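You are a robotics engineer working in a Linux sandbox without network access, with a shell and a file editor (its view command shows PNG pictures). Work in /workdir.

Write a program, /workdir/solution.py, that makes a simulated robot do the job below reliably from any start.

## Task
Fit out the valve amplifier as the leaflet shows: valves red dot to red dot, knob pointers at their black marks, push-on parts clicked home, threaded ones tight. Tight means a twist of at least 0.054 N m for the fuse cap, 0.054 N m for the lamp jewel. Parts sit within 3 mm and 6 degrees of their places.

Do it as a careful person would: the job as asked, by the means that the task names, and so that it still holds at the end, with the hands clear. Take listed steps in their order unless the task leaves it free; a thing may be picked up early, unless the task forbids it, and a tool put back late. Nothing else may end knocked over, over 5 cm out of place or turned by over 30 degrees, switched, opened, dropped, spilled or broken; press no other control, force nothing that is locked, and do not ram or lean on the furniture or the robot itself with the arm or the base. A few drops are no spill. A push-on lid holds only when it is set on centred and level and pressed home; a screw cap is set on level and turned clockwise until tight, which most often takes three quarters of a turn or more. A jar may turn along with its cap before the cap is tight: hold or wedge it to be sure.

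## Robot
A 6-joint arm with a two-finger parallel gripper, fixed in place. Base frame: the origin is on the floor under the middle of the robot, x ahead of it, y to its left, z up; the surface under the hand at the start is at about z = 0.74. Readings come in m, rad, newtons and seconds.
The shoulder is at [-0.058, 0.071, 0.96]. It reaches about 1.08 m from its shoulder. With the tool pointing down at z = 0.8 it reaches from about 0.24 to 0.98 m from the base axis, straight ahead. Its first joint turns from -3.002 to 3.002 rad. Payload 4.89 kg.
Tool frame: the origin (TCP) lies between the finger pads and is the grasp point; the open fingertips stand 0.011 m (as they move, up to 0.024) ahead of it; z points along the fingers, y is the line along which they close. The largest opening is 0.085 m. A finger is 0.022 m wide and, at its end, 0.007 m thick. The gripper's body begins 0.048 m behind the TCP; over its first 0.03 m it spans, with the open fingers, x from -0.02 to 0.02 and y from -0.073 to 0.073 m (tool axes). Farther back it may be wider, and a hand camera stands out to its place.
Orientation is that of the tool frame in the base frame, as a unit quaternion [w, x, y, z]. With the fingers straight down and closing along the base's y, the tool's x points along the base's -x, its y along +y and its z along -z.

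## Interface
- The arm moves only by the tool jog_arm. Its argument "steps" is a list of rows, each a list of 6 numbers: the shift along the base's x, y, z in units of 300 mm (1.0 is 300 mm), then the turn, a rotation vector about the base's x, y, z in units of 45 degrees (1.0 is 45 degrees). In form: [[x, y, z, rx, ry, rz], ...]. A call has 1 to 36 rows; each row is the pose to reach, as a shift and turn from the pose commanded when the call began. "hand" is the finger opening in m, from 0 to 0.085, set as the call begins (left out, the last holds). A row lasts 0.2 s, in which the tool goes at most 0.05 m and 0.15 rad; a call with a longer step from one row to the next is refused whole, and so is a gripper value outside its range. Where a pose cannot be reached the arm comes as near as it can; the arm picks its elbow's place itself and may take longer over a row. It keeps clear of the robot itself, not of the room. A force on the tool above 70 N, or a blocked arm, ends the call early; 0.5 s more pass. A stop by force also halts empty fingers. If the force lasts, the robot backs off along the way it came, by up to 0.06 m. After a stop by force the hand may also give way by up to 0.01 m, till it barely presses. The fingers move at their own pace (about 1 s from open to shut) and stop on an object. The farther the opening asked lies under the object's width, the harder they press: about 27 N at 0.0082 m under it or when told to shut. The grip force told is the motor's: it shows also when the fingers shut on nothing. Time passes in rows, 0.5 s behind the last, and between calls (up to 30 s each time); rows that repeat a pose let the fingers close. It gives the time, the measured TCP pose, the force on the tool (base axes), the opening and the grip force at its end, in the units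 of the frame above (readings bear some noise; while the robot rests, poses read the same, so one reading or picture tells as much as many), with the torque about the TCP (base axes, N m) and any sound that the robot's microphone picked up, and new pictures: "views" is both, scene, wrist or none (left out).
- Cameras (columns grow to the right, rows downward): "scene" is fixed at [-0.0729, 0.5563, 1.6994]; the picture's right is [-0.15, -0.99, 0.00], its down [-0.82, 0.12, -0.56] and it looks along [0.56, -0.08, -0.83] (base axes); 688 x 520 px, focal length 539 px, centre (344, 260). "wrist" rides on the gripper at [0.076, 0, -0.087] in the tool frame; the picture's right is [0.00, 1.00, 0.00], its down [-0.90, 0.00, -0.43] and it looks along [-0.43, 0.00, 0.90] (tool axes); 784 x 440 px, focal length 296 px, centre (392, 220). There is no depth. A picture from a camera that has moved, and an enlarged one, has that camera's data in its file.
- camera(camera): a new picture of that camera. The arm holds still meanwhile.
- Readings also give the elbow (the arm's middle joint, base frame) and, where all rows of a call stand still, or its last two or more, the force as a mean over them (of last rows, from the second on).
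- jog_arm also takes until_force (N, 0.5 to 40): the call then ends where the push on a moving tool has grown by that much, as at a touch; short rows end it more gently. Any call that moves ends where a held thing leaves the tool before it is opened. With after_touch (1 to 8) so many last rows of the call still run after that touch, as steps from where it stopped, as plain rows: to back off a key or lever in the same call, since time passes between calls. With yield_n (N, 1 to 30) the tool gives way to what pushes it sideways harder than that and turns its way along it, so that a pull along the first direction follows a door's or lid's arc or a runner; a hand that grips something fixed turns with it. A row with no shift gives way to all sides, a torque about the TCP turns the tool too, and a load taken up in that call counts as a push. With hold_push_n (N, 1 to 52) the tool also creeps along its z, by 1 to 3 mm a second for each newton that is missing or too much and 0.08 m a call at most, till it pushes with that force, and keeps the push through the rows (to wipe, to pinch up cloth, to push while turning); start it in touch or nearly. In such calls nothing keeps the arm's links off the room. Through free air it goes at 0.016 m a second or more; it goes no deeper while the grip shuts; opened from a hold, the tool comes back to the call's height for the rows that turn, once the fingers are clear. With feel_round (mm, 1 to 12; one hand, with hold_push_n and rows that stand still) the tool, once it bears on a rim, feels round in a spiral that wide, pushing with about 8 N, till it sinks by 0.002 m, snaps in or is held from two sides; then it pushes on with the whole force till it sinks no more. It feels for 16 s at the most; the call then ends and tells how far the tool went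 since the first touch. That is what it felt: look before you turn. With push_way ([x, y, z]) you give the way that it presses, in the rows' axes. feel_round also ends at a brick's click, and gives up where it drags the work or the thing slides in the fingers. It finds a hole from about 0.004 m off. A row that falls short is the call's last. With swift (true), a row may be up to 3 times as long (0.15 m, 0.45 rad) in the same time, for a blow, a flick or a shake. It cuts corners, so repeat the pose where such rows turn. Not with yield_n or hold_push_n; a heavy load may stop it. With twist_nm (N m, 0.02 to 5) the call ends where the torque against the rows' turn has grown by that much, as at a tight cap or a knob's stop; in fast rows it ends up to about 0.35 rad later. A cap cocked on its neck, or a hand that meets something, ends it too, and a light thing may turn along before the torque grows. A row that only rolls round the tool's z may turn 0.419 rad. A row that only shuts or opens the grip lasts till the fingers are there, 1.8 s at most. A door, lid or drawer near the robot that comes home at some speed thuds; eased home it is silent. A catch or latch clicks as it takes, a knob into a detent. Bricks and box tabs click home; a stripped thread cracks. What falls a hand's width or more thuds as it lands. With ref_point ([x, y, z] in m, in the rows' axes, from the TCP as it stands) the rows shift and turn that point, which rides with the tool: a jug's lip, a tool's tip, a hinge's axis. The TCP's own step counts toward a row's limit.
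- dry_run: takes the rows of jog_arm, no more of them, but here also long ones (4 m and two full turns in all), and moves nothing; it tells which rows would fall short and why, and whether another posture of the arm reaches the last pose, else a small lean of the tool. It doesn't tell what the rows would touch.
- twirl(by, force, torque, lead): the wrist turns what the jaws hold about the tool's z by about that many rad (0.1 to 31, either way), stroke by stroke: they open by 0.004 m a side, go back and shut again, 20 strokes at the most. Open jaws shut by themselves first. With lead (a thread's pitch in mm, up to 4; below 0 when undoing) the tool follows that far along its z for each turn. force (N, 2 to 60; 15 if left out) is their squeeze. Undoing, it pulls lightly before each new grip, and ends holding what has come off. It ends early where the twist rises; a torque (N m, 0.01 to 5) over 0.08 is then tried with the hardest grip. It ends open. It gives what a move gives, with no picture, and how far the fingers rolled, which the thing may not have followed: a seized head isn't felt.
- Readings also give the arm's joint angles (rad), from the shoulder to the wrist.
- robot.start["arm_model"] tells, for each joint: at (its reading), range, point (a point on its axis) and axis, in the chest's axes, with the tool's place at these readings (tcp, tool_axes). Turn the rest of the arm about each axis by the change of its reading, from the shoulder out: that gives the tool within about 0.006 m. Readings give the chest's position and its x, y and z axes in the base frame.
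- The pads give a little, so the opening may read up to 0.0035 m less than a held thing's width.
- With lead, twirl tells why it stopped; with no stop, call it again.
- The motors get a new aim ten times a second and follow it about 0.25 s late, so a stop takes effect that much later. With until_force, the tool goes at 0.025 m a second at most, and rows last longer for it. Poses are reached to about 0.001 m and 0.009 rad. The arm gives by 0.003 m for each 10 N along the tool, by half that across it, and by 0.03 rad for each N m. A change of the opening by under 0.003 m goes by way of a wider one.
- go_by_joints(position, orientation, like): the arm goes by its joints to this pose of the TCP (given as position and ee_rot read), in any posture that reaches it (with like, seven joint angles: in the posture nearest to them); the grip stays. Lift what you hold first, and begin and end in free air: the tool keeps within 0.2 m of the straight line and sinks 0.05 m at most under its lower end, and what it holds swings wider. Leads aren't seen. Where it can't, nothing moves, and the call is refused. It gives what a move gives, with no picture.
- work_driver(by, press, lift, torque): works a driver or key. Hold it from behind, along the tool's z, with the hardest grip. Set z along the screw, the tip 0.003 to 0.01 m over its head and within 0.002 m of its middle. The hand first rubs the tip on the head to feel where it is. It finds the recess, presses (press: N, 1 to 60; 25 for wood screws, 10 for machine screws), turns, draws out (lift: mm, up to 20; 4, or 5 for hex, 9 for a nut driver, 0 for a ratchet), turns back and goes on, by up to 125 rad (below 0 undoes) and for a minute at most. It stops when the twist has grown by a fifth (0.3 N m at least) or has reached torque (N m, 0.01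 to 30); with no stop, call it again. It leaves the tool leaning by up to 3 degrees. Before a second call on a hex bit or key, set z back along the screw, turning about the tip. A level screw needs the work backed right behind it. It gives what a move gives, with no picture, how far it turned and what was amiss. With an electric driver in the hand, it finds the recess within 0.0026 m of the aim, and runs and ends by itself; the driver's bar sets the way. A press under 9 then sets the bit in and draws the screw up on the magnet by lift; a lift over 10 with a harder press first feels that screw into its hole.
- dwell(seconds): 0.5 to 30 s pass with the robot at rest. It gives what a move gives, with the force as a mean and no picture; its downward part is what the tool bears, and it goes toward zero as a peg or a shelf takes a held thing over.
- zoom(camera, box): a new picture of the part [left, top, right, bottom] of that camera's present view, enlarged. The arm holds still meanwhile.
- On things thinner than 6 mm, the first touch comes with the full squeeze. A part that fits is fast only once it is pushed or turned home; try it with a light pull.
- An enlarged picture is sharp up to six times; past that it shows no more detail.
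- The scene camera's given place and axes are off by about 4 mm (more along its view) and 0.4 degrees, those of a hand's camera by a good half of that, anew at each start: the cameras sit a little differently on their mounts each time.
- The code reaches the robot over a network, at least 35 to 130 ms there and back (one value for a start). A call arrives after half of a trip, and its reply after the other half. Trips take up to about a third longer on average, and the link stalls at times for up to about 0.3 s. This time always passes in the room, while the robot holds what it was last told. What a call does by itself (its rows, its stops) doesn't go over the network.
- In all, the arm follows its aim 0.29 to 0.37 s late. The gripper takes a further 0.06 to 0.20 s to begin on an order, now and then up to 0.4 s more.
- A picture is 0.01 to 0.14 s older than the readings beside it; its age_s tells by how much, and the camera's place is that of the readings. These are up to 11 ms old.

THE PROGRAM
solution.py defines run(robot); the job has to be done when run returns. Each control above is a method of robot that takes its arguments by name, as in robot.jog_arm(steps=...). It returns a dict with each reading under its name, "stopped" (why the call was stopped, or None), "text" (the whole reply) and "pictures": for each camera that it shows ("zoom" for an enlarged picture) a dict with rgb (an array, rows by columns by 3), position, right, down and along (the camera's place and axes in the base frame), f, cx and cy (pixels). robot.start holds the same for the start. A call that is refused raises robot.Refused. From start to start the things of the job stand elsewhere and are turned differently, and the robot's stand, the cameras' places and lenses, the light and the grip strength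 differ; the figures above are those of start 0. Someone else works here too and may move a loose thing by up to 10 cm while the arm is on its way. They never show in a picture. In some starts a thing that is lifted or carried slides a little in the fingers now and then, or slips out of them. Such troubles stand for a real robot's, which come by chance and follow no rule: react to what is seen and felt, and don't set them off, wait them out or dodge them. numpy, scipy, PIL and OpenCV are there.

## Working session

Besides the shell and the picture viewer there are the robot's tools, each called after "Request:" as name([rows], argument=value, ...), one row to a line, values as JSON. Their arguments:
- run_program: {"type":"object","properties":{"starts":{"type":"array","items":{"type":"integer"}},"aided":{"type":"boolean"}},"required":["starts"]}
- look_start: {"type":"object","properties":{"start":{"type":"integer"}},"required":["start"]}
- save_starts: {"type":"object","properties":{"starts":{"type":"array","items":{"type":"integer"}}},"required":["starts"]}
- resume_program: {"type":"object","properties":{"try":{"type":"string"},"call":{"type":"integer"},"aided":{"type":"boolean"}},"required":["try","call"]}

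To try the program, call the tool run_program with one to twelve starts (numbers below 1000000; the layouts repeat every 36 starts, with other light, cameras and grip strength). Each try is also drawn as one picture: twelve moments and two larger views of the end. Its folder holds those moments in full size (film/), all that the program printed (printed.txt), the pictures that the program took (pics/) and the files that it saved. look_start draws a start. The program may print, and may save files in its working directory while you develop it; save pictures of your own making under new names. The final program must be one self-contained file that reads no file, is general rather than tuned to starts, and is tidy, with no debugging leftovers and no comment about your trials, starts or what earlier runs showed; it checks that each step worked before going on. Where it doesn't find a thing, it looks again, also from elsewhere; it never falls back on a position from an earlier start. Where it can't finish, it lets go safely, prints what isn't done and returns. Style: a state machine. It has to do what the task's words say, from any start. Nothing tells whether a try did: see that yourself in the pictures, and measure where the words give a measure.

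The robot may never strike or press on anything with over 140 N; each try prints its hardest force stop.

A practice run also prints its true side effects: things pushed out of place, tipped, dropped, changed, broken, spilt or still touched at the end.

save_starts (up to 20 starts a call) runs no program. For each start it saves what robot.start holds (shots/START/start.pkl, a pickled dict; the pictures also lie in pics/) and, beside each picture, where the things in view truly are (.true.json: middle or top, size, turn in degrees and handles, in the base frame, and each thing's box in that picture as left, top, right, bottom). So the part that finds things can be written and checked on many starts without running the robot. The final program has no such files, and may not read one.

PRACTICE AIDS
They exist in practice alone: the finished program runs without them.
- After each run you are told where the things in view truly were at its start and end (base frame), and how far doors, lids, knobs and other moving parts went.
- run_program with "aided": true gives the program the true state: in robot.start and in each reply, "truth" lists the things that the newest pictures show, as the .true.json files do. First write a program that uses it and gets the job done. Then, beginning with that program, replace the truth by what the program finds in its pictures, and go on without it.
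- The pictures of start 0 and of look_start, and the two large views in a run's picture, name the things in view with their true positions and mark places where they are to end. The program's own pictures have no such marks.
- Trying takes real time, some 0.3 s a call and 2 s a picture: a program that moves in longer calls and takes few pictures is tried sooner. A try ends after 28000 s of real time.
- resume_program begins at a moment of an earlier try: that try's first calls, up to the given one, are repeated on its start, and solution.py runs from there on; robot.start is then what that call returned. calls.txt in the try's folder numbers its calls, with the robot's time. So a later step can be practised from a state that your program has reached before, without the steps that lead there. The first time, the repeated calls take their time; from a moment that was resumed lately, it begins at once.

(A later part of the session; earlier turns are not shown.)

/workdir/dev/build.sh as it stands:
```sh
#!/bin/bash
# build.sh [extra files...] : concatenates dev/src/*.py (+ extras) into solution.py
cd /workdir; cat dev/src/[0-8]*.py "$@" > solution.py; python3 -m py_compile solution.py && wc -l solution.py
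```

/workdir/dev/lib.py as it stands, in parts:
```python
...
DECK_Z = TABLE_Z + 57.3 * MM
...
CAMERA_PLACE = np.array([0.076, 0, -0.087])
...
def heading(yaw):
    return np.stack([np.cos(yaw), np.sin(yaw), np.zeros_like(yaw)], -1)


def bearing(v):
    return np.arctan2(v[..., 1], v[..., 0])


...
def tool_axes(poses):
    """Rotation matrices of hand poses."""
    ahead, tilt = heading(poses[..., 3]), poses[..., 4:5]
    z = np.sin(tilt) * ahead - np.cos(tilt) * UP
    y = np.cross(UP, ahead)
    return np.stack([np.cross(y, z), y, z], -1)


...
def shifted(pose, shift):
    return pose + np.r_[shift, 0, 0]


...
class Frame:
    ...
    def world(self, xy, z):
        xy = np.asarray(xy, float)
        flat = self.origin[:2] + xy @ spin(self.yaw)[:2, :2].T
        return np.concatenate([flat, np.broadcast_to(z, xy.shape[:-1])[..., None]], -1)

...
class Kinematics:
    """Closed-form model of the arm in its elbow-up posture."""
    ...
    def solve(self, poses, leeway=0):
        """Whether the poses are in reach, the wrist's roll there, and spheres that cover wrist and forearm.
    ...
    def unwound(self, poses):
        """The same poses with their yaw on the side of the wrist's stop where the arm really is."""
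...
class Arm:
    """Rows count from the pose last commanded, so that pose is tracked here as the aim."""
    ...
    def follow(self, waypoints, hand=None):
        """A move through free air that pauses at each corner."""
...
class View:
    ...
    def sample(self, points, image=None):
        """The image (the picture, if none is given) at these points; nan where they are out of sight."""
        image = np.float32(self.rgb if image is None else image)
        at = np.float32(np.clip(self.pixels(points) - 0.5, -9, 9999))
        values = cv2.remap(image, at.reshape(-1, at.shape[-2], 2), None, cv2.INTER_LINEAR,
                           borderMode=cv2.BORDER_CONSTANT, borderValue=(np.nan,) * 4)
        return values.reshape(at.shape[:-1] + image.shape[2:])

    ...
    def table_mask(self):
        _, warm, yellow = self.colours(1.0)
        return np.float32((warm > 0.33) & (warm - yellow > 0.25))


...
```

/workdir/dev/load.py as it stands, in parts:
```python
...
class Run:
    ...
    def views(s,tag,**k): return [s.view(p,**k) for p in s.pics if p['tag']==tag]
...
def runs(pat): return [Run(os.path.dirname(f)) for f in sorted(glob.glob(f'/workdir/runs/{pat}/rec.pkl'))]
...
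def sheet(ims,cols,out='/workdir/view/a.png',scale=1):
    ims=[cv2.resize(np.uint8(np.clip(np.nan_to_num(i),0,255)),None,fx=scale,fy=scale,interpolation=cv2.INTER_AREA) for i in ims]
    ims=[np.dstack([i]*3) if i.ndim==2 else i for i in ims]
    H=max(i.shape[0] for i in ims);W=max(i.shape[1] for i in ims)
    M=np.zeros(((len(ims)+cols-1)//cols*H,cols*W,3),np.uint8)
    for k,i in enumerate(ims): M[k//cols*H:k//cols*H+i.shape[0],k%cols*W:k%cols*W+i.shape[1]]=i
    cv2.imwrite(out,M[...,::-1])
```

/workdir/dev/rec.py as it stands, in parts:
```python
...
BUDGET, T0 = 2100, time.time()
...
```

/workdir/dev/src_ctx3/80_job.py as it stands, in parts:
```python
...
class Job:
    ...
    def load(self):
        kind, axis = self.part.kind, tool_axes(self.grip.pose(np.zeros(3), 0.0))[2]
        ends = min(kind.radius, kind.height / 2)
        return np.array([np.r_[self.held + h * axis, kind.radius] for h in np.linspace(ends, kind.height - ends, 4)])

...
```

```bash
cd /workdir && grep -n -B8 -A2 TROUBLE runs/017_start191/log.txt | cut -c1-330 | head -90;  echo ======; grep -n -B8 -A2 TROUBLE runs/017_start193/log.txt | cut -c1-330 | head -70
```

```text
191-STATE plan rectifier valve t 497.7 call 228
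192-plan False True slack 0.01 [0.0801, -0.5427, 0.7671, -1.0628, 0.7854] [0.1001, -0.5717, 0.8255, 5.2204, -0.7854]
193-STATE pick rectifier valve t 497.7 call 228
194-   call 229 t 504.0 pick out of reach, approached as far as the arm can: row 7 (row 7: the arm would meet the robot's body; short by 0.007 m and 0.087 rad)
195-   call 231 t 507.1 pick out of reach, approached as far as the arm can: row 1 (row 1: the arm would meet the robot's body; short by 0.006 m and 0.052 rad)
196-   call 232 t 508.9 pick out of reach, approached as far as the arm can: row 2 (row 2: the arm would meet the robot's body; short by 0.01 m and 0.0 rad)
197-   call 233 t 509.8 pick out of reach, approached as far as the arm can: row 1 (row 1: the arm would meet the robot's body; short by 0.018 m and 0.087 rad)
198-   call 234 t 510.6 pick out of reach, approached as far as the arm can: row 1 (row 1: the arm would meet the robot's body; short by 0.018 m and 0.0 rad)
199:TROUBLE the hand could not get to its place
200-STATE recover rectifier valve t 510.6 call 234
201-   call 235 t 511.5 recover out of reach, approached as far as the arm can: row 1 (row 1: the arm would meet the robot's body; short by 0.004 m and 0.0 rad)
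--
215-plan False True slack 0.01 [0.0807, -0.5423, 0.7671, -1.0802, 0.7854] [0.0999, -0.5718, 0.8255, 5.2029, -0.7854]
216-STATE pick rectifier valve t 623.3 call 289
217-   call 291 t 632.5 pick out of reach, approached as far as the arm can: row 1 (row 1: the arm would meet the robot's body; short by 0.001 m and 0.07 rad)
218-   call 292 t 633.4 pick out of reach, approached as far as the arm can: row 1 (row 1: the arm would meet the robot's body; short by 0.018 m and 0.0 rad)
219-   call 293 t 634.2 pick out of reach, approached as far as the arm can: row 1 (row 1: the arm would meet the robot's body; short by 0.002 m and 0.122 rad)
220-   call 294 t 635.1 pick out of reach, approached as far as the arm can: row 1 (row 1: the arm would meet the robot's body; short by 0.018 m and 0.0 rad)
221-   call 295 t 636.0 pick out of reach, approached as far as the arm can: row 1 (row 1: the arm would meet the robot's body; short by 0.002 m and 0.122 rad)
222-   call 296 t 636.9 pick out of reach, approached as far as the arm can: row 1 (row 1: the arm would meet the robot's body; short by 0.018 m and 0.0 rad)
223:TROUBLE the hand could not get to its place
224-STATE recover rectifier valve t 636.9 call 296
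225-STATE choose rectifier valve t 639.6 call 297
226-   chassis [[0.1937, 0.1515], [0.2062, 0.1612], [0.281, 0.1941]]
227-   call 338 t 706.6 survey out of reach, approached as far as the arm can: row 11 (row 11: the arm would meet the robot's body; short by 0.027 m and 0.0 rad)
228-   call 339 t 707.5 survey out of reach, approached as far as the arm can: row 1 (row 1: the arm would meet the robot's body; short by 0.016 m and 0.0 rad)
229-   call 340 t 708.3 survey out of reach, approached as far as the arm can: row 1 (row 1: the arm would meet the robot's body; short by 0.026 m and 0.0 rad)
230-   call 341 t 709.2 survey out of reach, approached as far as the arm can: row 1 (row 1: the arm would meet the robot's body; short by 0.018 m and 0.0 rad)
231-   call 342 t 710.1 survey out of reach, approached as far as the arm can: row 1 (row 1: the arm would meet the robot's body; short by 0.027 m and 0.0 rad)
232-   call 343 t 711.0 survey out of reach, approached as far as the arm can: row 1 (row 1: the arm would meet the robot's body; short by 0.018 m and 0.0 rad)
233:TROUBLE the hand could not get to its place
234-STATE recover rectifier valve t 711.0 call 343
235-   call 344 t 711.9 recover out of reach, approached as far as the arm can: row 1 (row 1: the arm would meet the robot's body; short by 0.004 m and 0.0 rad)
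236-STATE choose rectifier valve t 711.9 call 344
237-   call 345 t 713.2 choose out of reach, approached as far as the arm can: row 3 (row 3: the arm would meet the robot's body; short by 0.031 m and 0.017 rad)
238-   call 346 t 714.1 choose out of reach, approached as far as the arm can: row 1 (row 1: the arm would meet the robot's body; short by 0.018 m and 0.0 rad)
239-   call 347 t 715.0 choose out of reach, approached as far as the arm can: row 1 (row 1: the arm would meet the robot's body; short by 0.037 m and 0.017 rad)
240-   call 348 t 715.9 choose out of reach, approached as far as the arm can: row 1 (row 1: the arm would meet the robot's body; short by 0.018 m and 0.0 rad)
241-   call 349 t 716.8 choose out of reach, approached as far as the arm can: row 1 (row 1: the arm would meet the robot's body; short by 0.037 m and 0.017 rad)
242-   call 350 t 717.7 choose out of reach, approached as far as the arm can: row 1 (row 1: the arm would meet the robot's body; short by 0.018 m and 0.0 rad)
243:TROUBLE the hand could not get to its place
244-STATE recover rectifier valve t 717.7 call 350
245-   call 351 t 718.6 recover out of reach, approached as far as the arm can: row 1 (row 1: the arm would meet the robot's body; short by 0.005 m and 0.0 rad)
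246-STATE choose rectifier valve t 718.6 call 351
247-   call 352 t 719.5 choose out of reach, approached as far as the arm can: row 1 (row 1: the arm would meet the robot's body; short by 0.036 m and 0.017 rad)
248-   call 353 t 720.4 choose out of reach, approached as far as the arm can: row 1 (row 1: the arm would meet the robot's body; short by 0.018 m and 0.0 rad)
249-   call 354 t 721.3 choose out of reach, approached as far as the arm can: row 1 (row 1: the arm would meet the robot's body; short by 0.036 m and 0.017 rad)
250-   call 355 t 722.1 choose out of reach, approached as far as the arm can: row 1 (row 1: the arm would meet the robot's body; short by 0.019 m and 0.0 rad)
251-   call 356 t 723.0 choose out of reach, approached as far as the arm can: row 1 (row 1: the arm would meet the robot's body; short by 0.037 m and 0.017 rad)
252-   call 357 t 723.9 choose out of reach, approached as far as the arm can: row 1 (row 1: the arm would meet the robot's body; short by 0.018 m and 0.0 rad)
253:TROUBLE the hand could not get to its place
254-STATE give_up rectifier valve t 723.9 call 357
255-   call 358 t 724.8 give_up out of reach, approached as far as the arm can: row 1 (row 1: the arm would meet the robot's body; short by 0.005 m and 0.0 rad)
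======
3-STATE choose None t 44.8 call 26
4-   chassis [[-0.1395, -0.1021], [-0.069, -0.027], [-0.0036, -0.0197], [0.1074, -0.0189]]
5-   call 46 t 89.5 survey out of reach, approached as far as the arm can: row 13 (row 13: the arm would meet the robot's body; short by 0.01 m and 0.0 rad)
6-   call 47 t 90.4 survey out of reach, approached as far as the arm can: row 1 (row 1: the arm would meet the robot's body; short by 0.018 m and 0.0 rad)
7-   call 48 t 91.4 survey out of reach, approached as far as the arm can: row 1 (row 1: the arm would meet the robot's body; short by 0.01 m and 0.0 rad)
8-   call 49 t 92.3 survey out of reach, approached as far as the arm can: row 1 (row 1: the arm would meet the robot's body; short by 0.018 m and 0.0 rad)
9-   call 50 t 93.3 survey out of reach, approached as far as the arm can: row 1 (row 1: the arm would meet the robot's body; short by 0.01 m and 0.0 rad)
10-   call 51 t 94.2 survey out of reach, approached as far as the arm can: row 1 (row 1: the arm would meet the robot's body; short by 0.018 m and 0.0 rad)
11:TROUBLE the hand could not get to its place
12-STATE recover None t 94.2 call 51
13-   call 52 t 95.1 recover out of reach, approached as far as the arm can: row 1 (row 1: the arm would meet the robot's body; short by 0.003 m and 0.0 rad)
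14-STATE choose None t 95.1 call 52
15-   chassis [[-0.1025, -0.092], [-0.0543, -0.045], [-0.0375, -0.0696], [-0.022, -0.1852]]
16-   call 72 t 139.0 survey out of reach, approached as far as the arm can: row 13 (row 13: the arm would meet the robot's body; short by 0.008 m and 0.0 rad)
17-   call 73 t 140.0 survey out of reach, approached as far as the arm can: row 1 (row 1: the arm would meet the robot's body; short by 0.018 m and 0.0 rad)
18-   call 74 t 140.9 survey out of reach, approached as far as the arm can: row 1 (row 1: the arm would meet the robot's body; short by 0.009 m and 0.0 rad)
19-   call 75 t 141.8 survey out of reach, approached as far as the arm can: row 1 (row 1: the arm would meet the robot's body; short by 0.018 m and 0.0 rad)
20-   call 76 t 142.8 survey out of reach, approached as far as the arm can: row 1 (row 1: the arm would meet the robot's body; short by 0.01 m and 0.0 rad)
21-   call 77 t 143.7 survey out of reach, approached as far as the arm can: row 1 (row 1: the arm would meet the robot's body; short by 0.018 m and 0.0 rad)
22:TROUBLE the hand could not get to its place
23-STATE recover None t 143.7 call 77
24-   call 78 t 144.7 recover out of reach, approached as far as the arm can: row 1 (row 1: the arm would meet the robot's body; short by 0.005 m and 0.0 rad)
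```

```bash
cd /workdir && grep -l "meet the robot" runs/*/log.txt; grep -c "meet the robot" runs/01[4-7]*/log.txt | grep -v ":0"; grep -h "out of reach" runs/01[4-7]*/log.txt | sed -E 's/.*\((row [0-9]+: )?//; s/; short.*//' | sort | uniq -c; sed -n 226,236p runs/017_start191/calls.txt | cut -c1-420; sed -n 44,48p runs/017_start193/calls.txt | cut -c1-300
```

```text
runs/017_start191/log.txt
runs/017_start193/log.txt
runs/017_start191/log.txt:33
runs/017_start193/log.txt:14
    285 1 is at the shoulder)
     47 the arm would meet the robot's body
226 495.2 s zoom
227 497.7 s jog_arm
228 497.8 s zoom
229 504.0 s jog_arm
230 506.1 s jog_arm
231 507.1 s jog_arm
232 508.9 s jog_arm
233 509.8 s jog_arm
234 510.6 s jog_arm
235 511.5 s jog_arm
236 514.0 s jog_arm
44 86.0 s jog_arm
45 86.1 s zoom
46 89.5 s jog_arm
47 90.4 s jog_arm
48 91.4 s jog_arm
```

```bash
cd /workdir && sed -n 268,300p runs/017_start188/log.txt | cut -c1-330; sed -n 362,378p runs/017_start188/calls.txt | cut -c1-260; grep -n -A14 "STATE enter lamp" runs/017_start184/log.txt | cut -c1-260;  grep -n -A12 "STATE enter fuse cap" runs/017_start184/log.txt | cut -c1-260
```

```text
STATE choose fuse cap t 768.3 call 354
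   chassis [[0.1175, 0.1632], [0.0247, 0.0172], [-0.0627, -0.0491], [-0.1601, -0.0785]]
STATE measure lamp jewel t 770.2 call 356
   quality lamp jewel 0.6801999807357788 0.0
STATE plan lamp jewel t 774.3 call 358
plan True True slack 0.01 [0.6357, -0.5842, 0.7668, 0.0, 0.0] [0.7717, -0.3393, 0.8321, -0.6153, 0.0]
STATE pick lamp jewel t 774.3 call 358
   hover [191.9425] [78.6891]
gripped [0.3001, 0.1001, -0.7975] 0.02 [0.28, 0.01, -0.02]
STATE carry lamp jewel t 785.6 call 364
STATE enter lamp jewel t 788.2 call 365
  steer [0.8729, -1.0987, -31.1005]
  steer [-0.6271, 1.1013, 1.0995]
  steer [-0.1271, 0.3013, 0.0995]
   call 368 t 796.5 enter stopped in row 13: the force on the tool changed by as much as was asked
  lowered [-0.5729, 0.4987, 0.8005] 
   call 369 t 813.9 enter the tool went since the first touch: [0.0, -0.0001, -0.0001]
  felt False [-0.4861, 0.3528, 0.7003] [0.39, 0.2, 3.0] 
  steer [0.7694, -0.6339, 7.298]
   call 371 t 817.6 enter stopped in row 6: the force on the tool changed by as much as was asked
   call 372 t 818.9 enter stopped in row 3: the force on the tool changed by as much as was asked
  lowered [-1.751, -0.3803, 16.001] 
   call 373 t 835.8 enter the tool went since the first touch: [-0.0016, -0.0006, 0.0]
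  felt False [-3.6685, -1.0346, 16.004] [-0.53, -0.08, 3.92] 
  steer [3.619, 1.0504, -6.5029]
   call 375 t 838.1 enter stopped in row 4: the force on the tool changed by as much as was asked
   call 376 t 839.3 enter stopped in row 3: the force on the tool changed by as much as was asked
  lowered [-3.6685, -0.9346, 16.104] 
   call 377 t 856.6 enter the tool went since the first touch: [0.0016, -0.0021, -0.0001]
  felt False [-1.8322, -2.8604, 15.9027] [-0.21, 0.28, 3.97] 
TROUBLE the lamp jewel does not go into its place
STATE recover lamp jewel t 857.5 call 378
STATE choose lamp jewel t 863.4 call 381
362 781.3 s jog_arm
363 782.6 s jog_arm
364 785.6 s jog_arm
365 788.2 s jog_arm
366 791.0 s jog_arm
367 793.3 s jog_arm
368 796.5 s jog_arm
369 813.9 s jog_arm
370 815.8 s jog_arm
371 817.6 s jog_arm
372 818.9 s jog_arm
373 835.8 s jog_arm
374 836.7 s jog_arm
375 838.1 s jog_arm
376 839.3 s jog_arm
377 856.6 s jog_arm
378 857.5 s jog_arm
338:STATE enter lamp jewel t 922.8 call 402
339-  steer [2.3537, -0.9626, -30.8959]
340-  steer [-1.5463, -0.6626, 1.1041]
341-  steer [-0.2463, 1.6374, -0.1959]
342-   call 406 t 932.7 enter stopped in row 11: the force on the tool changed by as much as was asked
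343-  lowered [-0.6793, 0.0087, 0.7971] 
344-   call 407 t 950.2 enter the tool went since the first touch: [-0.0006, 0.0003, -0.0005]
345-  felt False [-0.6532, 0.0544, 0.299] [1.28, -0.58, 2.92] 
346-  steer [4.2808, -0.51, -5.8979]
347-  steer [-0.2192, 0.49, 1.0021]
348-  steer [0.2808, -0.41, -1.4979]
349-   call 412 t 961.7 enter stopped in row 13: the force on the tool changed by as much as was asked
350-  lowered [-0.8338, 0.0341, 0.7992] 
351-   call 413 t 979.0 enter the tool went since the first touch: [0.0001, -0.0001, -0.0004]
352-  felt False [-0.9005, -0.0352, 0.4022] [0.64, -0.27, 3.08] 
299:STATE enter fuse cap t 747.3 call 341
300-  steer [-0.2787, 0.7446, -21.3788]
301-  steer [0.4412, -0.1275, 1.1126]
302-  steer [0.5412, 0.0725, 0.1126]
303-   call 344 t 756.5 enter stopped in row 21: the force on the tool changed by as much as was asked
304-  lowered [-0.0412, 0.9275, 0.2874] 
305-   call 345 t 773.9 enter the tool went since the first touch: [0.0004, 0.0003, -0.0002]
306-  felt False [0.3166, 0.7767, -0.0595] [-0.25, 0.12, 3.15] 
307-  steer [-1.609, -1.231, -7.9647]
308-  steer [-0.009, 0.869, 1.6353]
309-  steer [-0.409, -0.631, 0.5353]
310-   call 349 t 785.8 enter stopped in row 20: the force on the tool changed by as much as was asked
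311-  lowered [-0.491, 0.531, 0.1647] 
```

```bash
cd /workdir && mkdir -p view && python3 -c "
import cv2,numpy as np
ims=[cv2.imread(f'runs/017_start183/pics/{n}_wrist.png') for n in ('004','006','008','012')]
cv2.imwrite('view/a.png',np.vstack([np.hstack(ims[:2]),np.hstack(ims[2:])]))"
```

```text
(no output)
```

View /workdir/view/a.png

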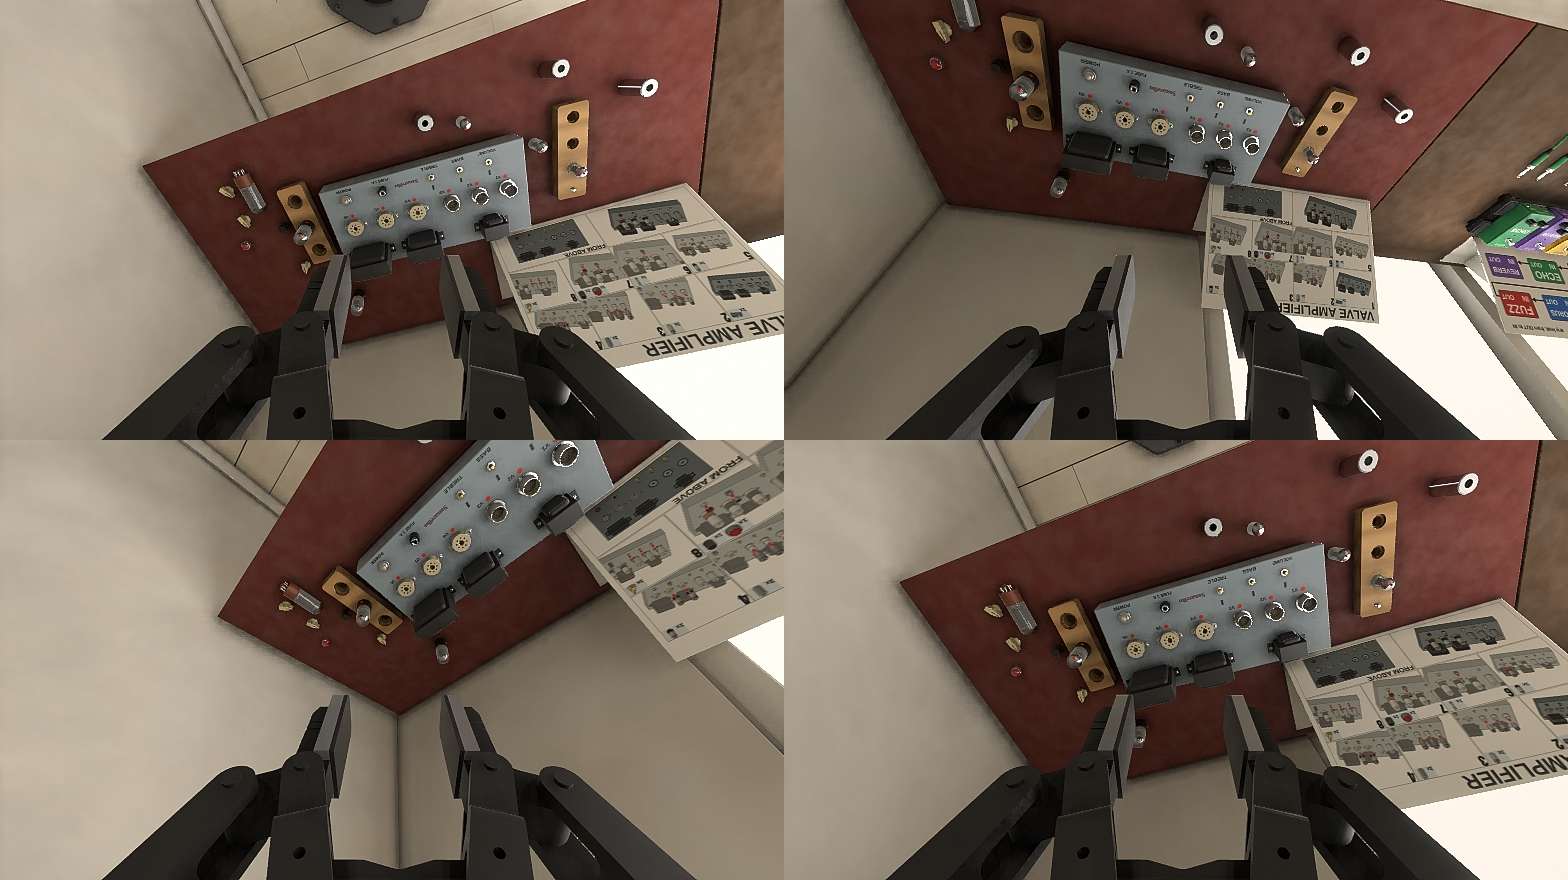

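```bash
cd /workdir && cat > dev/t_wb.py <<'E'
from load import *
rows=[]
for r in runs('01[4-7]*'):
    try:
        st=cv2.imread(r.path+'/pics/000_wrist.png')[...,::-1]
        vs=r.views('overview',rows=440)[:3]
        if not vs: continue
        v=vs[0]; im=np.float32(v.rgb)
        def lg(p): p=np.log(p+3); return np.array([np.median(p[:,0]-p[:,1]),np.median(p[:,1]-p[:,2]),np.exp(np.median(p.mean(1)))-3])
        fing=np.vstack([np.vstack([np.float32(w.rgb)[380:430,275:320].reshape(-1,3),np.float32(w.rgb)[380:430,470:515].reshape(-1,3)]) for w in vs])
        tab=np.vstack([np.float32(w.rgb)[:240][w.table_mask()[:240]>0] for w in vs])
        if r.d.get('chassis'): ch=r.chassis
        else: ch=None
        if ch:
            pts=ch.world(np.stack(np.meshgrid(np.linspace(-.18,.18,30),np.linspace(0.012,0.03,5)),-1),DECK_Z)
            deck=v.sample(pts).reshape(-1,3); deck=deck[np.isfinite(deck[:,0])]
        else: deck=im[170:180,440:470].reshape(-1,3)
        rows.append(np.r_[lg(fing),lg(tab),lg(deck)])
        print(r.path[-12:],np.round(rows[-1],2))
    except Exception as e: print(r.path,e)
R=np.array(rows); np.set_printoptions(precision=3,suppress=True)
print('sd',R.std(0))
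print('table-finger',(R[:,3:5]-R[:,0:2]).mean(0),(R[:,3:5]-R[:,0:2]).std(0),'deck-finger',(R[:,6:8]-R[:,0:2]).mean(0),(R[:,6:8]-R[:,0:2]).std(0),'deck-table',(R[:,6:8]-R[:,3:5]).mean(0),(R[:,6:8]-R[:,3:5]).std(0))
E
cd dev && python3 t_wb.py
```

```text
014_start109 [ 0.000e+00  8.000e-02  2.829e+01  5.500e-01  1.300e-01  3.892e+01
 -9.000e-02 -2.000e-02  8.302e+01]
014_start112 [-7.000e-02  2.000e-02  3.999e+01  4.400e-01  6.000e-02  5.555e+01
 -1.600e-01 -5.000e-02  8.362e+01]
014_start115 [ 0.    0.08 32.62  0.54  0.13 41.56 -0.09 -0.   76.81]
014_start116 [ 0.000e+00  8.000e-02  3.397e+01  5.300e-01  1.200e-01  4.971e+01
 -1.000e-01 -2.000e-02  9.730e+01]
014_start117 [ 4.000e-02  7.000e-02  4.193e+01  5.500e-01  1.200e-01  5.337e+01
 -7.000e-02 -3.000e-02  1.194e+02]
014_start121 [ 2.000e-02  7.000e-02  3.332e+01  5.300e-01  1.200e-01  4.905e+01
 -9.000e-02 -1.000e-02  8.318e+01]
014_start123 [ 0.000e+00  5.000e-02  3.932e+01  5.100e-01  1.000e-01  5.388e+01
 -1.100e-01 -1.000e-02  8.990e+01]
014_start125 [ 3.000e-02  7.000e-02  2.964e+01  5.700e-01  1.300e-01  4.057e+01
 -7.000e-02 -2.000e-02  9.178e+01]
014_start130 [ 3.000e-02  5.000e-02  3.365e+01  5.500e-01  1.100e-01  5.060e+01
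 -7.000e-02 -1.000e-02  6.123e+01]
014_start138 [ 2.000e-02  6.000e-02  3.264e+01  5.500e-01  1.200e-01  4.523e+01
 -9.000e-02 -3.000e-02  9.749e+01]
014_start140 [ 3.000e-02  6.000e-02  3.096e+01  5.700e-01  1.300e-01  4.244e+01
 -7.000e-02 -2.000e-02  9.869e+01]
014_start142 [ 0.000e+00  3.000e-02  3.133e+01  5.200e-01  8.000e-02  4.689e+01
 -1.000e-01 -4.000e-02  6.421e+01]
016_start151 [ 5.000e-02  7.000e-02  3.893e+01  5.600e-01  1.200e-01  5.565e+01
 -5.000e-02 -1.000e-02  9.181e+01]
016_start157 [ 4.000e-02  9.000e-02  2.929e+01  5.600e-01  1.400e-01  4.333e+01
 -7.000e-02  0.000e+00  7.260e+01]
016_start176 [ 2.0000e-02  6.0000e-02  3.2310e+01  5.5000e-01  1.2000e-01  4.5120e+01
 -8.0000e-02 -3.0000e-02  1.0511e+02]
016_start177 [ 3.000e-02  9.000e-02  3.030e+01  5.400e-01  1.300e-01  4.435e+01
 -8.000e-02  1.000e-02  8.201e+01]
017_start180 [ 5.000e-02  7.000e-02  3.594e+01  5.500e-01  1.100e-01  5.024e+01
 -6.000e-02 -1.000e-02  8.022e+01]
017_start181 [ 3.0000e-02  7.0000e-02  3.1610e+01  5.6000e-01  1.2000e-01  4.6000e+01
 -7.0000e-02 -2.0000e-02  1.0652e+02]
017_start182 [ 3.000e-02  1.000e-01  2.496e+01  5.500e-01  1.500e-01  3.739e+01
 -9.000e-02  1.000e-02  6.496e+01]
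017_start183 [ 7.0000e-02  1.1000e-01  3.5560e+01  6.0000e-01  1.7000e-01  4.8110e+01
 -4.0000e-02  1.0000e-02  1.3465e+02]
017_start184 [ 0.000e+00  4.000e-02  2.299e+01  5.300e-01  8.000e-02  3.864e+01
 -8.000e-02 -3.000e-02  6.332e+01]
017_start185 [ 3.000e-02  4.000e-02  3.296e+01  5.400e-01  1.100e-01  4.411e+01
 -8.000e-02 -3.000e-02  8.404e+01]
017_start186 [ 3.0000e-02  8.0000e-02  3.5620e+01  5.6000e-01  1.4000e-01  4.5570e+01
 -7.0000e-02 -1.0000e-02  1.0025e+02]
017_start188 [ 2.000e-02  7.000e-02  2.829e+01  5.500e-01  1.200e-01  4.099e+01
 -9.000e-02 -2.000e-02  7.979e+01]
017_start189 [ 0.000e+00  5.000e-02  3.100e+01  5.400e-01  1.000e-01  3.997e+01
 -1.000e-01 -6.000e-02  9.096e+01]
017_start190 [ 0.0000e+00  5.0000e-02  4.0660e+01  5.1000e-01  1.1000e-01  5.8400e+01
 -1.1000e-01 -4.0000e-02  1.3118e+02]
017_start191 [-6.0000e-02  0.0000e+00  3.9650e+01  4.7000e-01  5.0000e-02  5.2050e+01
 -1.5000e-01 -9.0000e-02  1.2192e+02]
017_start193 [ 0.000e+00  5.000e-02  3.597e+01  5.100e-01  1.000e-01  4.856e+01
 -1.100e-01 -2.000e-02  8.502e+01]
sd [ 0.029  0.023  4.594  0.03   0.024  5.575  0.026  0.021 19.015]
table-finger [0.523 0.053] [0.012 0.007] deck-finger [-0.103 -0.084] [0.008 0.011] deck-table [-0.626 -0.137] [0.011 0.014]
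```

```bash
cd /workdir
cat > dev/expD.py <<'E'
def run(robot):
    import pickle
    kin = Kinematics(robot.start); arm = Arm(robot, kin); S = kin.shoulder
    rng = np.random.default_rng(int(abs(robot.start['position'][0] * 1e4 + robot.start['force'][0] * 1e3 + robot.start['pictures']['wrist']['f'] * 100)))
    b0 = bearing(arm.position - S)
    arm.follow([np.r_[S[:2] + 0.55 * heading(b0)[:2], 1.15, arm.aim[3:]]], hand=0.04)
    arm.follow(kin.unwound(np.r_[arm.aim[:3], b0, 0]))
    out = []
    for k in range(260):
        b, z, yaw, tilt = rng.uniform(-1.8, 1.8), rng.uniform(0.76, 1.25) if k % 2 else rng.uniform(0.76, 0.95), rng.uniform(-2.3, 2.3), rng.uniform(-0.95, 0.95)
        r0 = 0.55 + 0.2 * np.sin(tilt) * np.cos(yaw)
        arc = [np.r_[S[:2] + 0.55 * heading(c)[:2], 1.15, c, 0] for c in np.linspace(b0, b, 6)[1:]]
        first = np.r_[S[:2] + r0 * heading(b)[:2], z, b + yaw, tilt]
        poses = np.vstack([arc, (arc[-1] + first) / 2, first, [shifted(first, -0.013 * i * heading(b)) for i in range(1, 30)]])
        turns = Rotation.from_matrix(tool_axes(poses) @ arm.aim_axes.T).as_rotvec()
        rows = np.c_[(poses[:, :3] - arm.aim[:3]) / 0.3, turns / (np.pi / 4)].round(6)
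        try:
            r = robot.dry_run(steps=rows.tolist()); out.append((poses, r['text']))
        except robot.Refused as e:
            out.append((poses, 'REFUSED ' + str(e)))
        if k % 20 == 0 or k == 259: pickle.dump(dict(out=out, S=S), open('dry.pkl', 'wb'))
        if time.time() - T0 > 700: break
    pickle.dump(dict(out=out, S=S), open('dry.pkl', 'wb'))
    print(len(out), out[1][1][:300])
E
dev/build.sh dev/rec.py dev/expD.py
```

```text
1742 solution.py
```

Request:
run_program(starts=[191,193,183], aided=true)

```text
start 191: the program ran to its end; ended at 20 s after 262 calls; force stops 0; side effects: none; picture: runs/018_start191/film.png
truly, at the start (base frame, m): amplifier chassis middle [0.444, -0.413, 0.805], turned -140.0 degrees; small valve middle [0.575, -0.172, 0.779], turned -106.0 degrees; valve shield middle [0.676, -0.061, 0.769], turned -27.0 degrees; small valve middle [0.612, -0.204, 0.779], turned -171.0 degrees; valve shield middle [0.727, -0.163, 0.769], turned -8.0 degrees; small valve middle [0.711, -0.285, 0.766], turned -174.0 degrees; valve shield middle [0.764, -0.045, 0.769], turned 24.0 degrees; output valve middle [0.274, -0.645, 0.788], turned -172.0 degrees; output valve middle [0.312, -0.694, 0.788], turned -97.0 degrees; rectifier valve middle [0.097, -0.573, 0.756], turned -151.0 degrees; pointer knob middle [0.148, -0.792, 0.748], turned -52.0 degrees; pointer knob middle [0.15, -0.682, 0.748], turned -149.0 degrees; pointer knob middle [0.251, -0.75, 0.748], turned 68.0 degrees; fuse cap middle [0.32, -0.28, 0.751], turned -91.0 degrees; lamp jewel middle [0.41, -0.662, 0.749], turned -103.0 degrees; valve holder middle [0.274, -0.645, 0.753], turned -142.0 degrees
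truly, at the end (base frame, m): amplifier chassis middle [0.444, -0.413, 0.805], turned -140.0 degrees; small valve middle [0.575, -0.172, 0.779], turned -106.0 degrees; valve shield middle [0.676, -0.061, 0.769], turned -27.0 degrees; small valve middle [0.612, -0.204, 0.779], turned -171.0 degrees; valve shield middle [0.727, -0.163, 0.769], turned -8.0 degrees; small valve middle [0.711, -0.285, 0.766], turned -174.0 degrees; valve shield middle [0.764, -0.045, 0.769], turned 24.0 degrees; output valve middle [0.274, -0.645, 0.788], turned -172.0 degrees; output valve middle [0.312, -0.694, 0.788], turned -97.0 degrees; rectifier valve middle [0.097, -0.573, 0.756], turned -151.0 degrees; pointer knob middle [0.148, -0.792, 0.748], turned -52.0 degrees; pointer knob middle [0.15, -0.682, 0.748], turned -149.0 degrees; pointer knob middle [0.251, -0.75, 0.748], turned 68.0 degrees; fuse cap middle [0.32, -0.28, 0.751], turned -91.0 degrees; lamp jewel middle [0.41, -0.662, 0.749], turned -103.0 degrees; valve holder middle [0.274, -0.645, 0.753], turned -142.0 degrees
260 every row is in reach

start 193: the program ran to its end; ended at 31 s after 262 calls; force stops 0; side effects: none; picture: runs/018_start193/film.png
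truly, at the start (base frame, m): amplifier chassis middle [0.251, 0.75, 0.805], turned -103.0 degrees; small valve middle [-0.049, 0.539, 0.766], turned -92.0 degrees; valve shield middle [0.049, 0.53, 0.769], turned 93.0 degrees; small valve middle [-0.15, 0.574, 0.766], turned 172.0 degrees; valve shield middle [0.033, 0.582, 0.769], turned 164.0 degrees; small valve middle [-0.017, 0.717, 0.766], turned -161.0 degrees; valve shield middle [0.029, 0.663, 0.769], turned 28.0 degrees; output valve middle [0.449, 0.665, 0.788], turned -30.0 degrees; output valve middle [0.449, 0.727, 0.788], turned 45.0 degrees; rectifier valve middle [0.451, 0.533, 0.756], turned -102.0 degrees; pointer knob middle [0.541, 0.564, 0.748], turned 175.0 degrees; pointer knob middle [0.611, 0.809, 0.748], turned 132.0 degrees; pointer knob middle [0.456, 0.871, 0.748], turned 58.0 degrees; fuse cap middle [0.542, 0.621, 0.751], turned -169.0 degrees; lamp jewel middle [0.521, 0.475, 0.749], turned -3.0 degrees; valve holder middle [0.449, 0.665, 0.753], turned 0.0 degrees
truly, at the end (base frame, m): amplifier chassis middle [0.251, 0.75, 0.805], turned -103.0 degrees; glass fuse middle [-0.146, 0.698, 0.76], turned 19.0 degrees; small valve middle [-0.049, 0.539, 0.766], turned -92.0 degrees; valve shield middle [0.049, 0.53, 0.769], turned 93.0 degrees; small valve middle [-0.15, 0.574, 0.766], turned 172.0 degrees; valve shield middle [0.033, 0.582, 0.769], turned 164.0 degrees; small valve middle [-0.017, 0.717, 0.766], turned -161.0 degrees; valve shield middle [0.029, 0.663, 0.769], turned 28.0 degrees; output valve middle [0.449, 0.665, 0.788], turned -30.0 degrees; output valve middle [0.449, 0.727, 0.788], turned 45.0 degrees; rectifier valve middle [0.451, 0.533, 0.756],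 turned -102.0 degrees; pointer knob middle [0.541, 0.564, 0.748], turned 175.0 degrees; pointer knob middle [0.611, 0.809, 0.748], turned 132.0 degrees; pointer knob middle [0.456, 0.871, 0.748], turned 58.0 degrees; fuse cap middle [0.542, 0.621, 0.751], turned -169.0 degrees; lamp jewel middle [0.521, 0.475, 0.749], turned -3.0 degrees
260 would fall short: row 33, 34, 35, 36 (row 33: the arm would meet the robot's body; short by 0.01 m and 0.0 rad; no clear posture reaches the last pose from here)

start 183: the program ran to its end; ended at 38 s after 262 calls; force stops 0; side effects: none; picture: runs/018_start183/film.png
truly, at the start (base frame, m): amplifier chassis middle [0.396, -0.52, 0.805], turned -138.0 degrees; small valve middle [0.377, -0.343, 0.766], turned 28.0 degrees; valve shield middle [0.309, -0.374, 0.769], turned -39.0 degrees; small valve middle [0.528, -0.313, 0.766], turned 29.0 degrees; valve shield middle [0.468, -0.197, 0.769], turned 159.0 degrees; small valve middle [0.62, -0.318, 0.779], turned -80.0 degrees; valve shield middle [0.621, -0.153, 0.769], turned 145.0 degrees; output valve middle [0.188, -0.682, 0.788], turned -165.0 degrees; output valve middle [0.368, -0.808, 0.782], turned 133.0 degrees; rectifier valve middle [0.05, -0.663, 0.756], turned 45.0 degrees; pointer knob middle [0.006, -0.691, 0.748], turned -99.0 degrees; pointer knob middle [0.219, -0.798, 0.748], turned -148.0 degrees; pointer knob middle [0.057, -0.743, 0.748], turned -120.0 degrees; fuse cap middle [0.141, -0.716, 0.751], turned -30.0 degrees; lamp jewel middle [0.075, -0.804, 0.749], turned 100.0 degrees; valve holder middle [0.188, -0.682, 0.753], turned -135.0 degrees
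truly, at the end (base frame, m): amplifier chassis middle [0.396, -0.52, 0.805], turned -138.0 degrees; glass fuse middle [0.649, -0.353, 0.76], turned -140.0 degrees; small valve middle [0.377, -0.343, 0.766], turned 28.0 degrees; valve shield middle [0.309, -0.374, 0.769], turned -39.0 degrees; small valve middle [0.528, -0.313, 0.766], turned 29.0 degrees; valve shield middle [0.468, -0.197, 0.769], turned 159.0 degrees; small valve middle [0.62, -0.318, 0.779], turned -80.0 degrees; valve shield middle [0.621, -0.153, 0.769], turned 145.0 degrees; output valve middle [0.188, -0.682, 0.788], turned -165.0 degrees; output valve middle [0.368, -0.808, 0.782], turned 133.0 degrees; rectifier valve middle [0.05, -0.663, 0.756], turned 45.0 degrees; pointer knob middle [0.006, -0.691, 0.748], turned -99.0 degrees; pointer knob middle [0.219, -0.798, 0.748], turned -148.0 degrees; pointer knob middle [0.057, -0.743, 0.748], turned -120.0 degrees; fuse cap middle [0.141, -0.716, 0.751], turned -30.0 degrees; lamp jewel middle [0.075, -0.804, 0.749], turned 100.0 degrees
260 would fall short: row 31, 32, 33, 34, 35, 36 (row 31: the arm would meet the robot's body; short by 0.004 m and 0.0 rad; no clear posture reaches the last pose from here; it does with the tool turned by [-0.209, 0.401, 0.262] rad about the base axes)
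```

```bash
cd /workdir/dev && cat > t_dry.py <<'E'
from load import *
import re,collections
kin=Kinematics.__new__(Kinematics)
bad=[];good=[];why=collections.Counter()
for f in glob.glob('/workdir/runs/018*/dry.pkl'):
    d=pickle.load(open(f,'rb')); kin.shoulder=S=d['S']
    for poses,t in d['out']:
        if t.startswith('every'): n=36; why['ok']+=1
        elif t.startswith('REF'): why[t[:60]]+=1; continue
        else:
            n=int(re.search(r'row (\d+)',t)[1])-1; w=re.search(r'\(row \d+: ([^;]*)',t)[1]; why[w,n<7]+=1
            if 'body' in w: bad.append(poses[n])
        good+=list(poses[6:n])
print(why,S)
bad=np.array(bad);good=np.array(good)
pickle.dump((bad,good,S),open('dry_sets.pkl','wb'))
import matplotlib; matplotlib.use('Agg'); import matplotlib.pyplot as plt
fig,ax=plt.subplots(2,4,figsize=(18,9))
for P,c,s in ((good,'g',1),(bad,'r',12)):
    ok,roll,pts=kin.solve(P)
    centre=pts[:,1]; end=pts[:,4]; 
    rad=lambda p:np.linalg.norm((p-S)[:,:2],axis=1)
    ax[0,0].scatter(rad(centre),centre[:,2],c=c,s=s); ax[0,0].set_title('centre')
    ax[0,1].scatter(rad(end),end[:,2],c=c,s=s); ax[0,1].set_title('end')
    ax[0,2].scatter(rad(P[:,:3]),P[:,2],c=c,s=s); ax[0,2].set_title('tcp')
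    cam=P[:,:3]+tool_axes(P)@CAMERA_PLACE
    ax[0,3].scatter(rad(cam),cam[:,2],c=c,s=s); ax[0,3].set_title('cam')
    ax[1,0].scatter(centre[:,0],centre[:,1],c=c,s=s)
    ax[1,1].scatter(end[:,0],end[:,1],c=c,s=s)
    ax[1,2].scatter(P[:,0],P[:,1],c=c,s=s)
    ax[1,3].scatter(cam[:,0],cam[:,1],c=c,s=s)
plt.tight_layout(); plt.savefig('/workdir/view/a.png',dpi=80)
E
python3 t_dry.py
```

```text
Counter({("the arm would meet the robot's body", False): 517, ('joint 6 at its end (1 is at the shoulder)', True): 116, 'ok': 107, ("the arm would meet the robot's body", True): 32, ('joint 6 at its end (1 is at the shoulder)', False): 8}) [ 6.000e-02 -1.000e-04  9.601e-01]Traceback (most recent call last):
  File "/workdir/dev/t_dry.py", line 17, in <module>
    import matplotlib; matplotlib.use('Agg'); import matplotlib.pyplot as plt
    ^^^^^^^^^^^^^^^^^
ModuleNotFoundError: No module named 'matplotlib'
```

View /workdir/view/a.png

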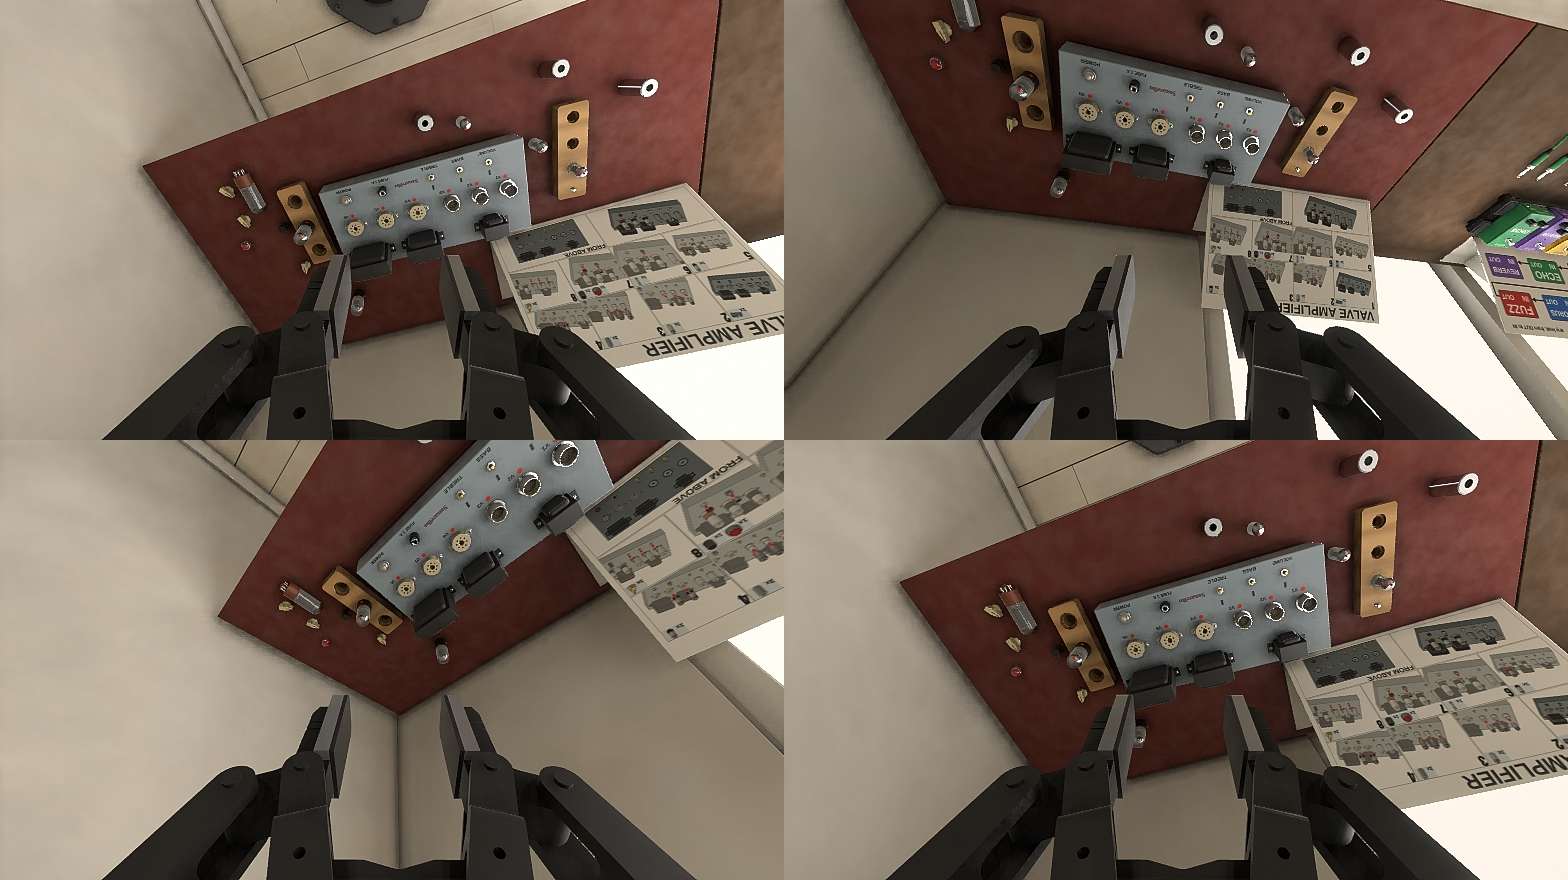

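```bash
cd /workdir/dev && cat > plot.py <<'E'
import cv2,numpy as np
def scatter(sets,title,size=380):
    X=np.concatenate([s[0] for s in sets]);Y=np.concatenate([s[1] for s in sets])
    x0,x1,y0,y1=X.min(),X.max(),Y.min(),Y.max()
    im=np.full((size,size,3),255,np.uint8)
    for x,y,c,r in sets:
        for a,b in zip(x,y): cv2.circle(im,(int(15+(a-x0)/(x1-x0)*(size-30)),int(size-15-(b-y0)/(y1-y0)*(size-45))),r,c,-1)
    cv2.putText(im,f'{title} x {x0:.2f}..{x1:.2f} y {y0:.2f}..{y1:.2f}',(3,14),0,0.42,(0,0,0))
    return cv2.rectangle(im,(0,0),(size-1,size-1),(0,0,0))
E
python3 - <<'E'
from load import *
from plot import scatter
bad,good,S=pickle.load(open('dry_sets.pkl','rb'))
kin=Kinematics.__new__(Kinematics); kin.shoulder=S
rad=lambda p:np.linalg.norm((p-S)[:,:2],axis=1)
def feats(P):
    ok,roll,pts=kin.solve(P); centre=pts[:,1]; end=pts[:,4]; cam=P[:,:3]+tool_axes(P)@CAMERA_PLACE
    return {'centre':(rad(centre),centre[:,2]),'end':(rad(end),end[:,2]),'tcp':(rad(P[:,:3]),P[:,2]),'cam':(rad(cam),cam[:,2]),'centre xy':centre.T[:2],'end xy':end.T[:2],'tcp xy':P.T[:2],'span/height':(np.linalg.norm(end-S,axis=1),end[:,2])}
G,B=feats(good),feats(bad)
sheet([scatter([(*G[k],(0,170,0),0),(*B[k],(255,0,0),2)],k) for k in G],4)
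E
```

```text
(no output)
```

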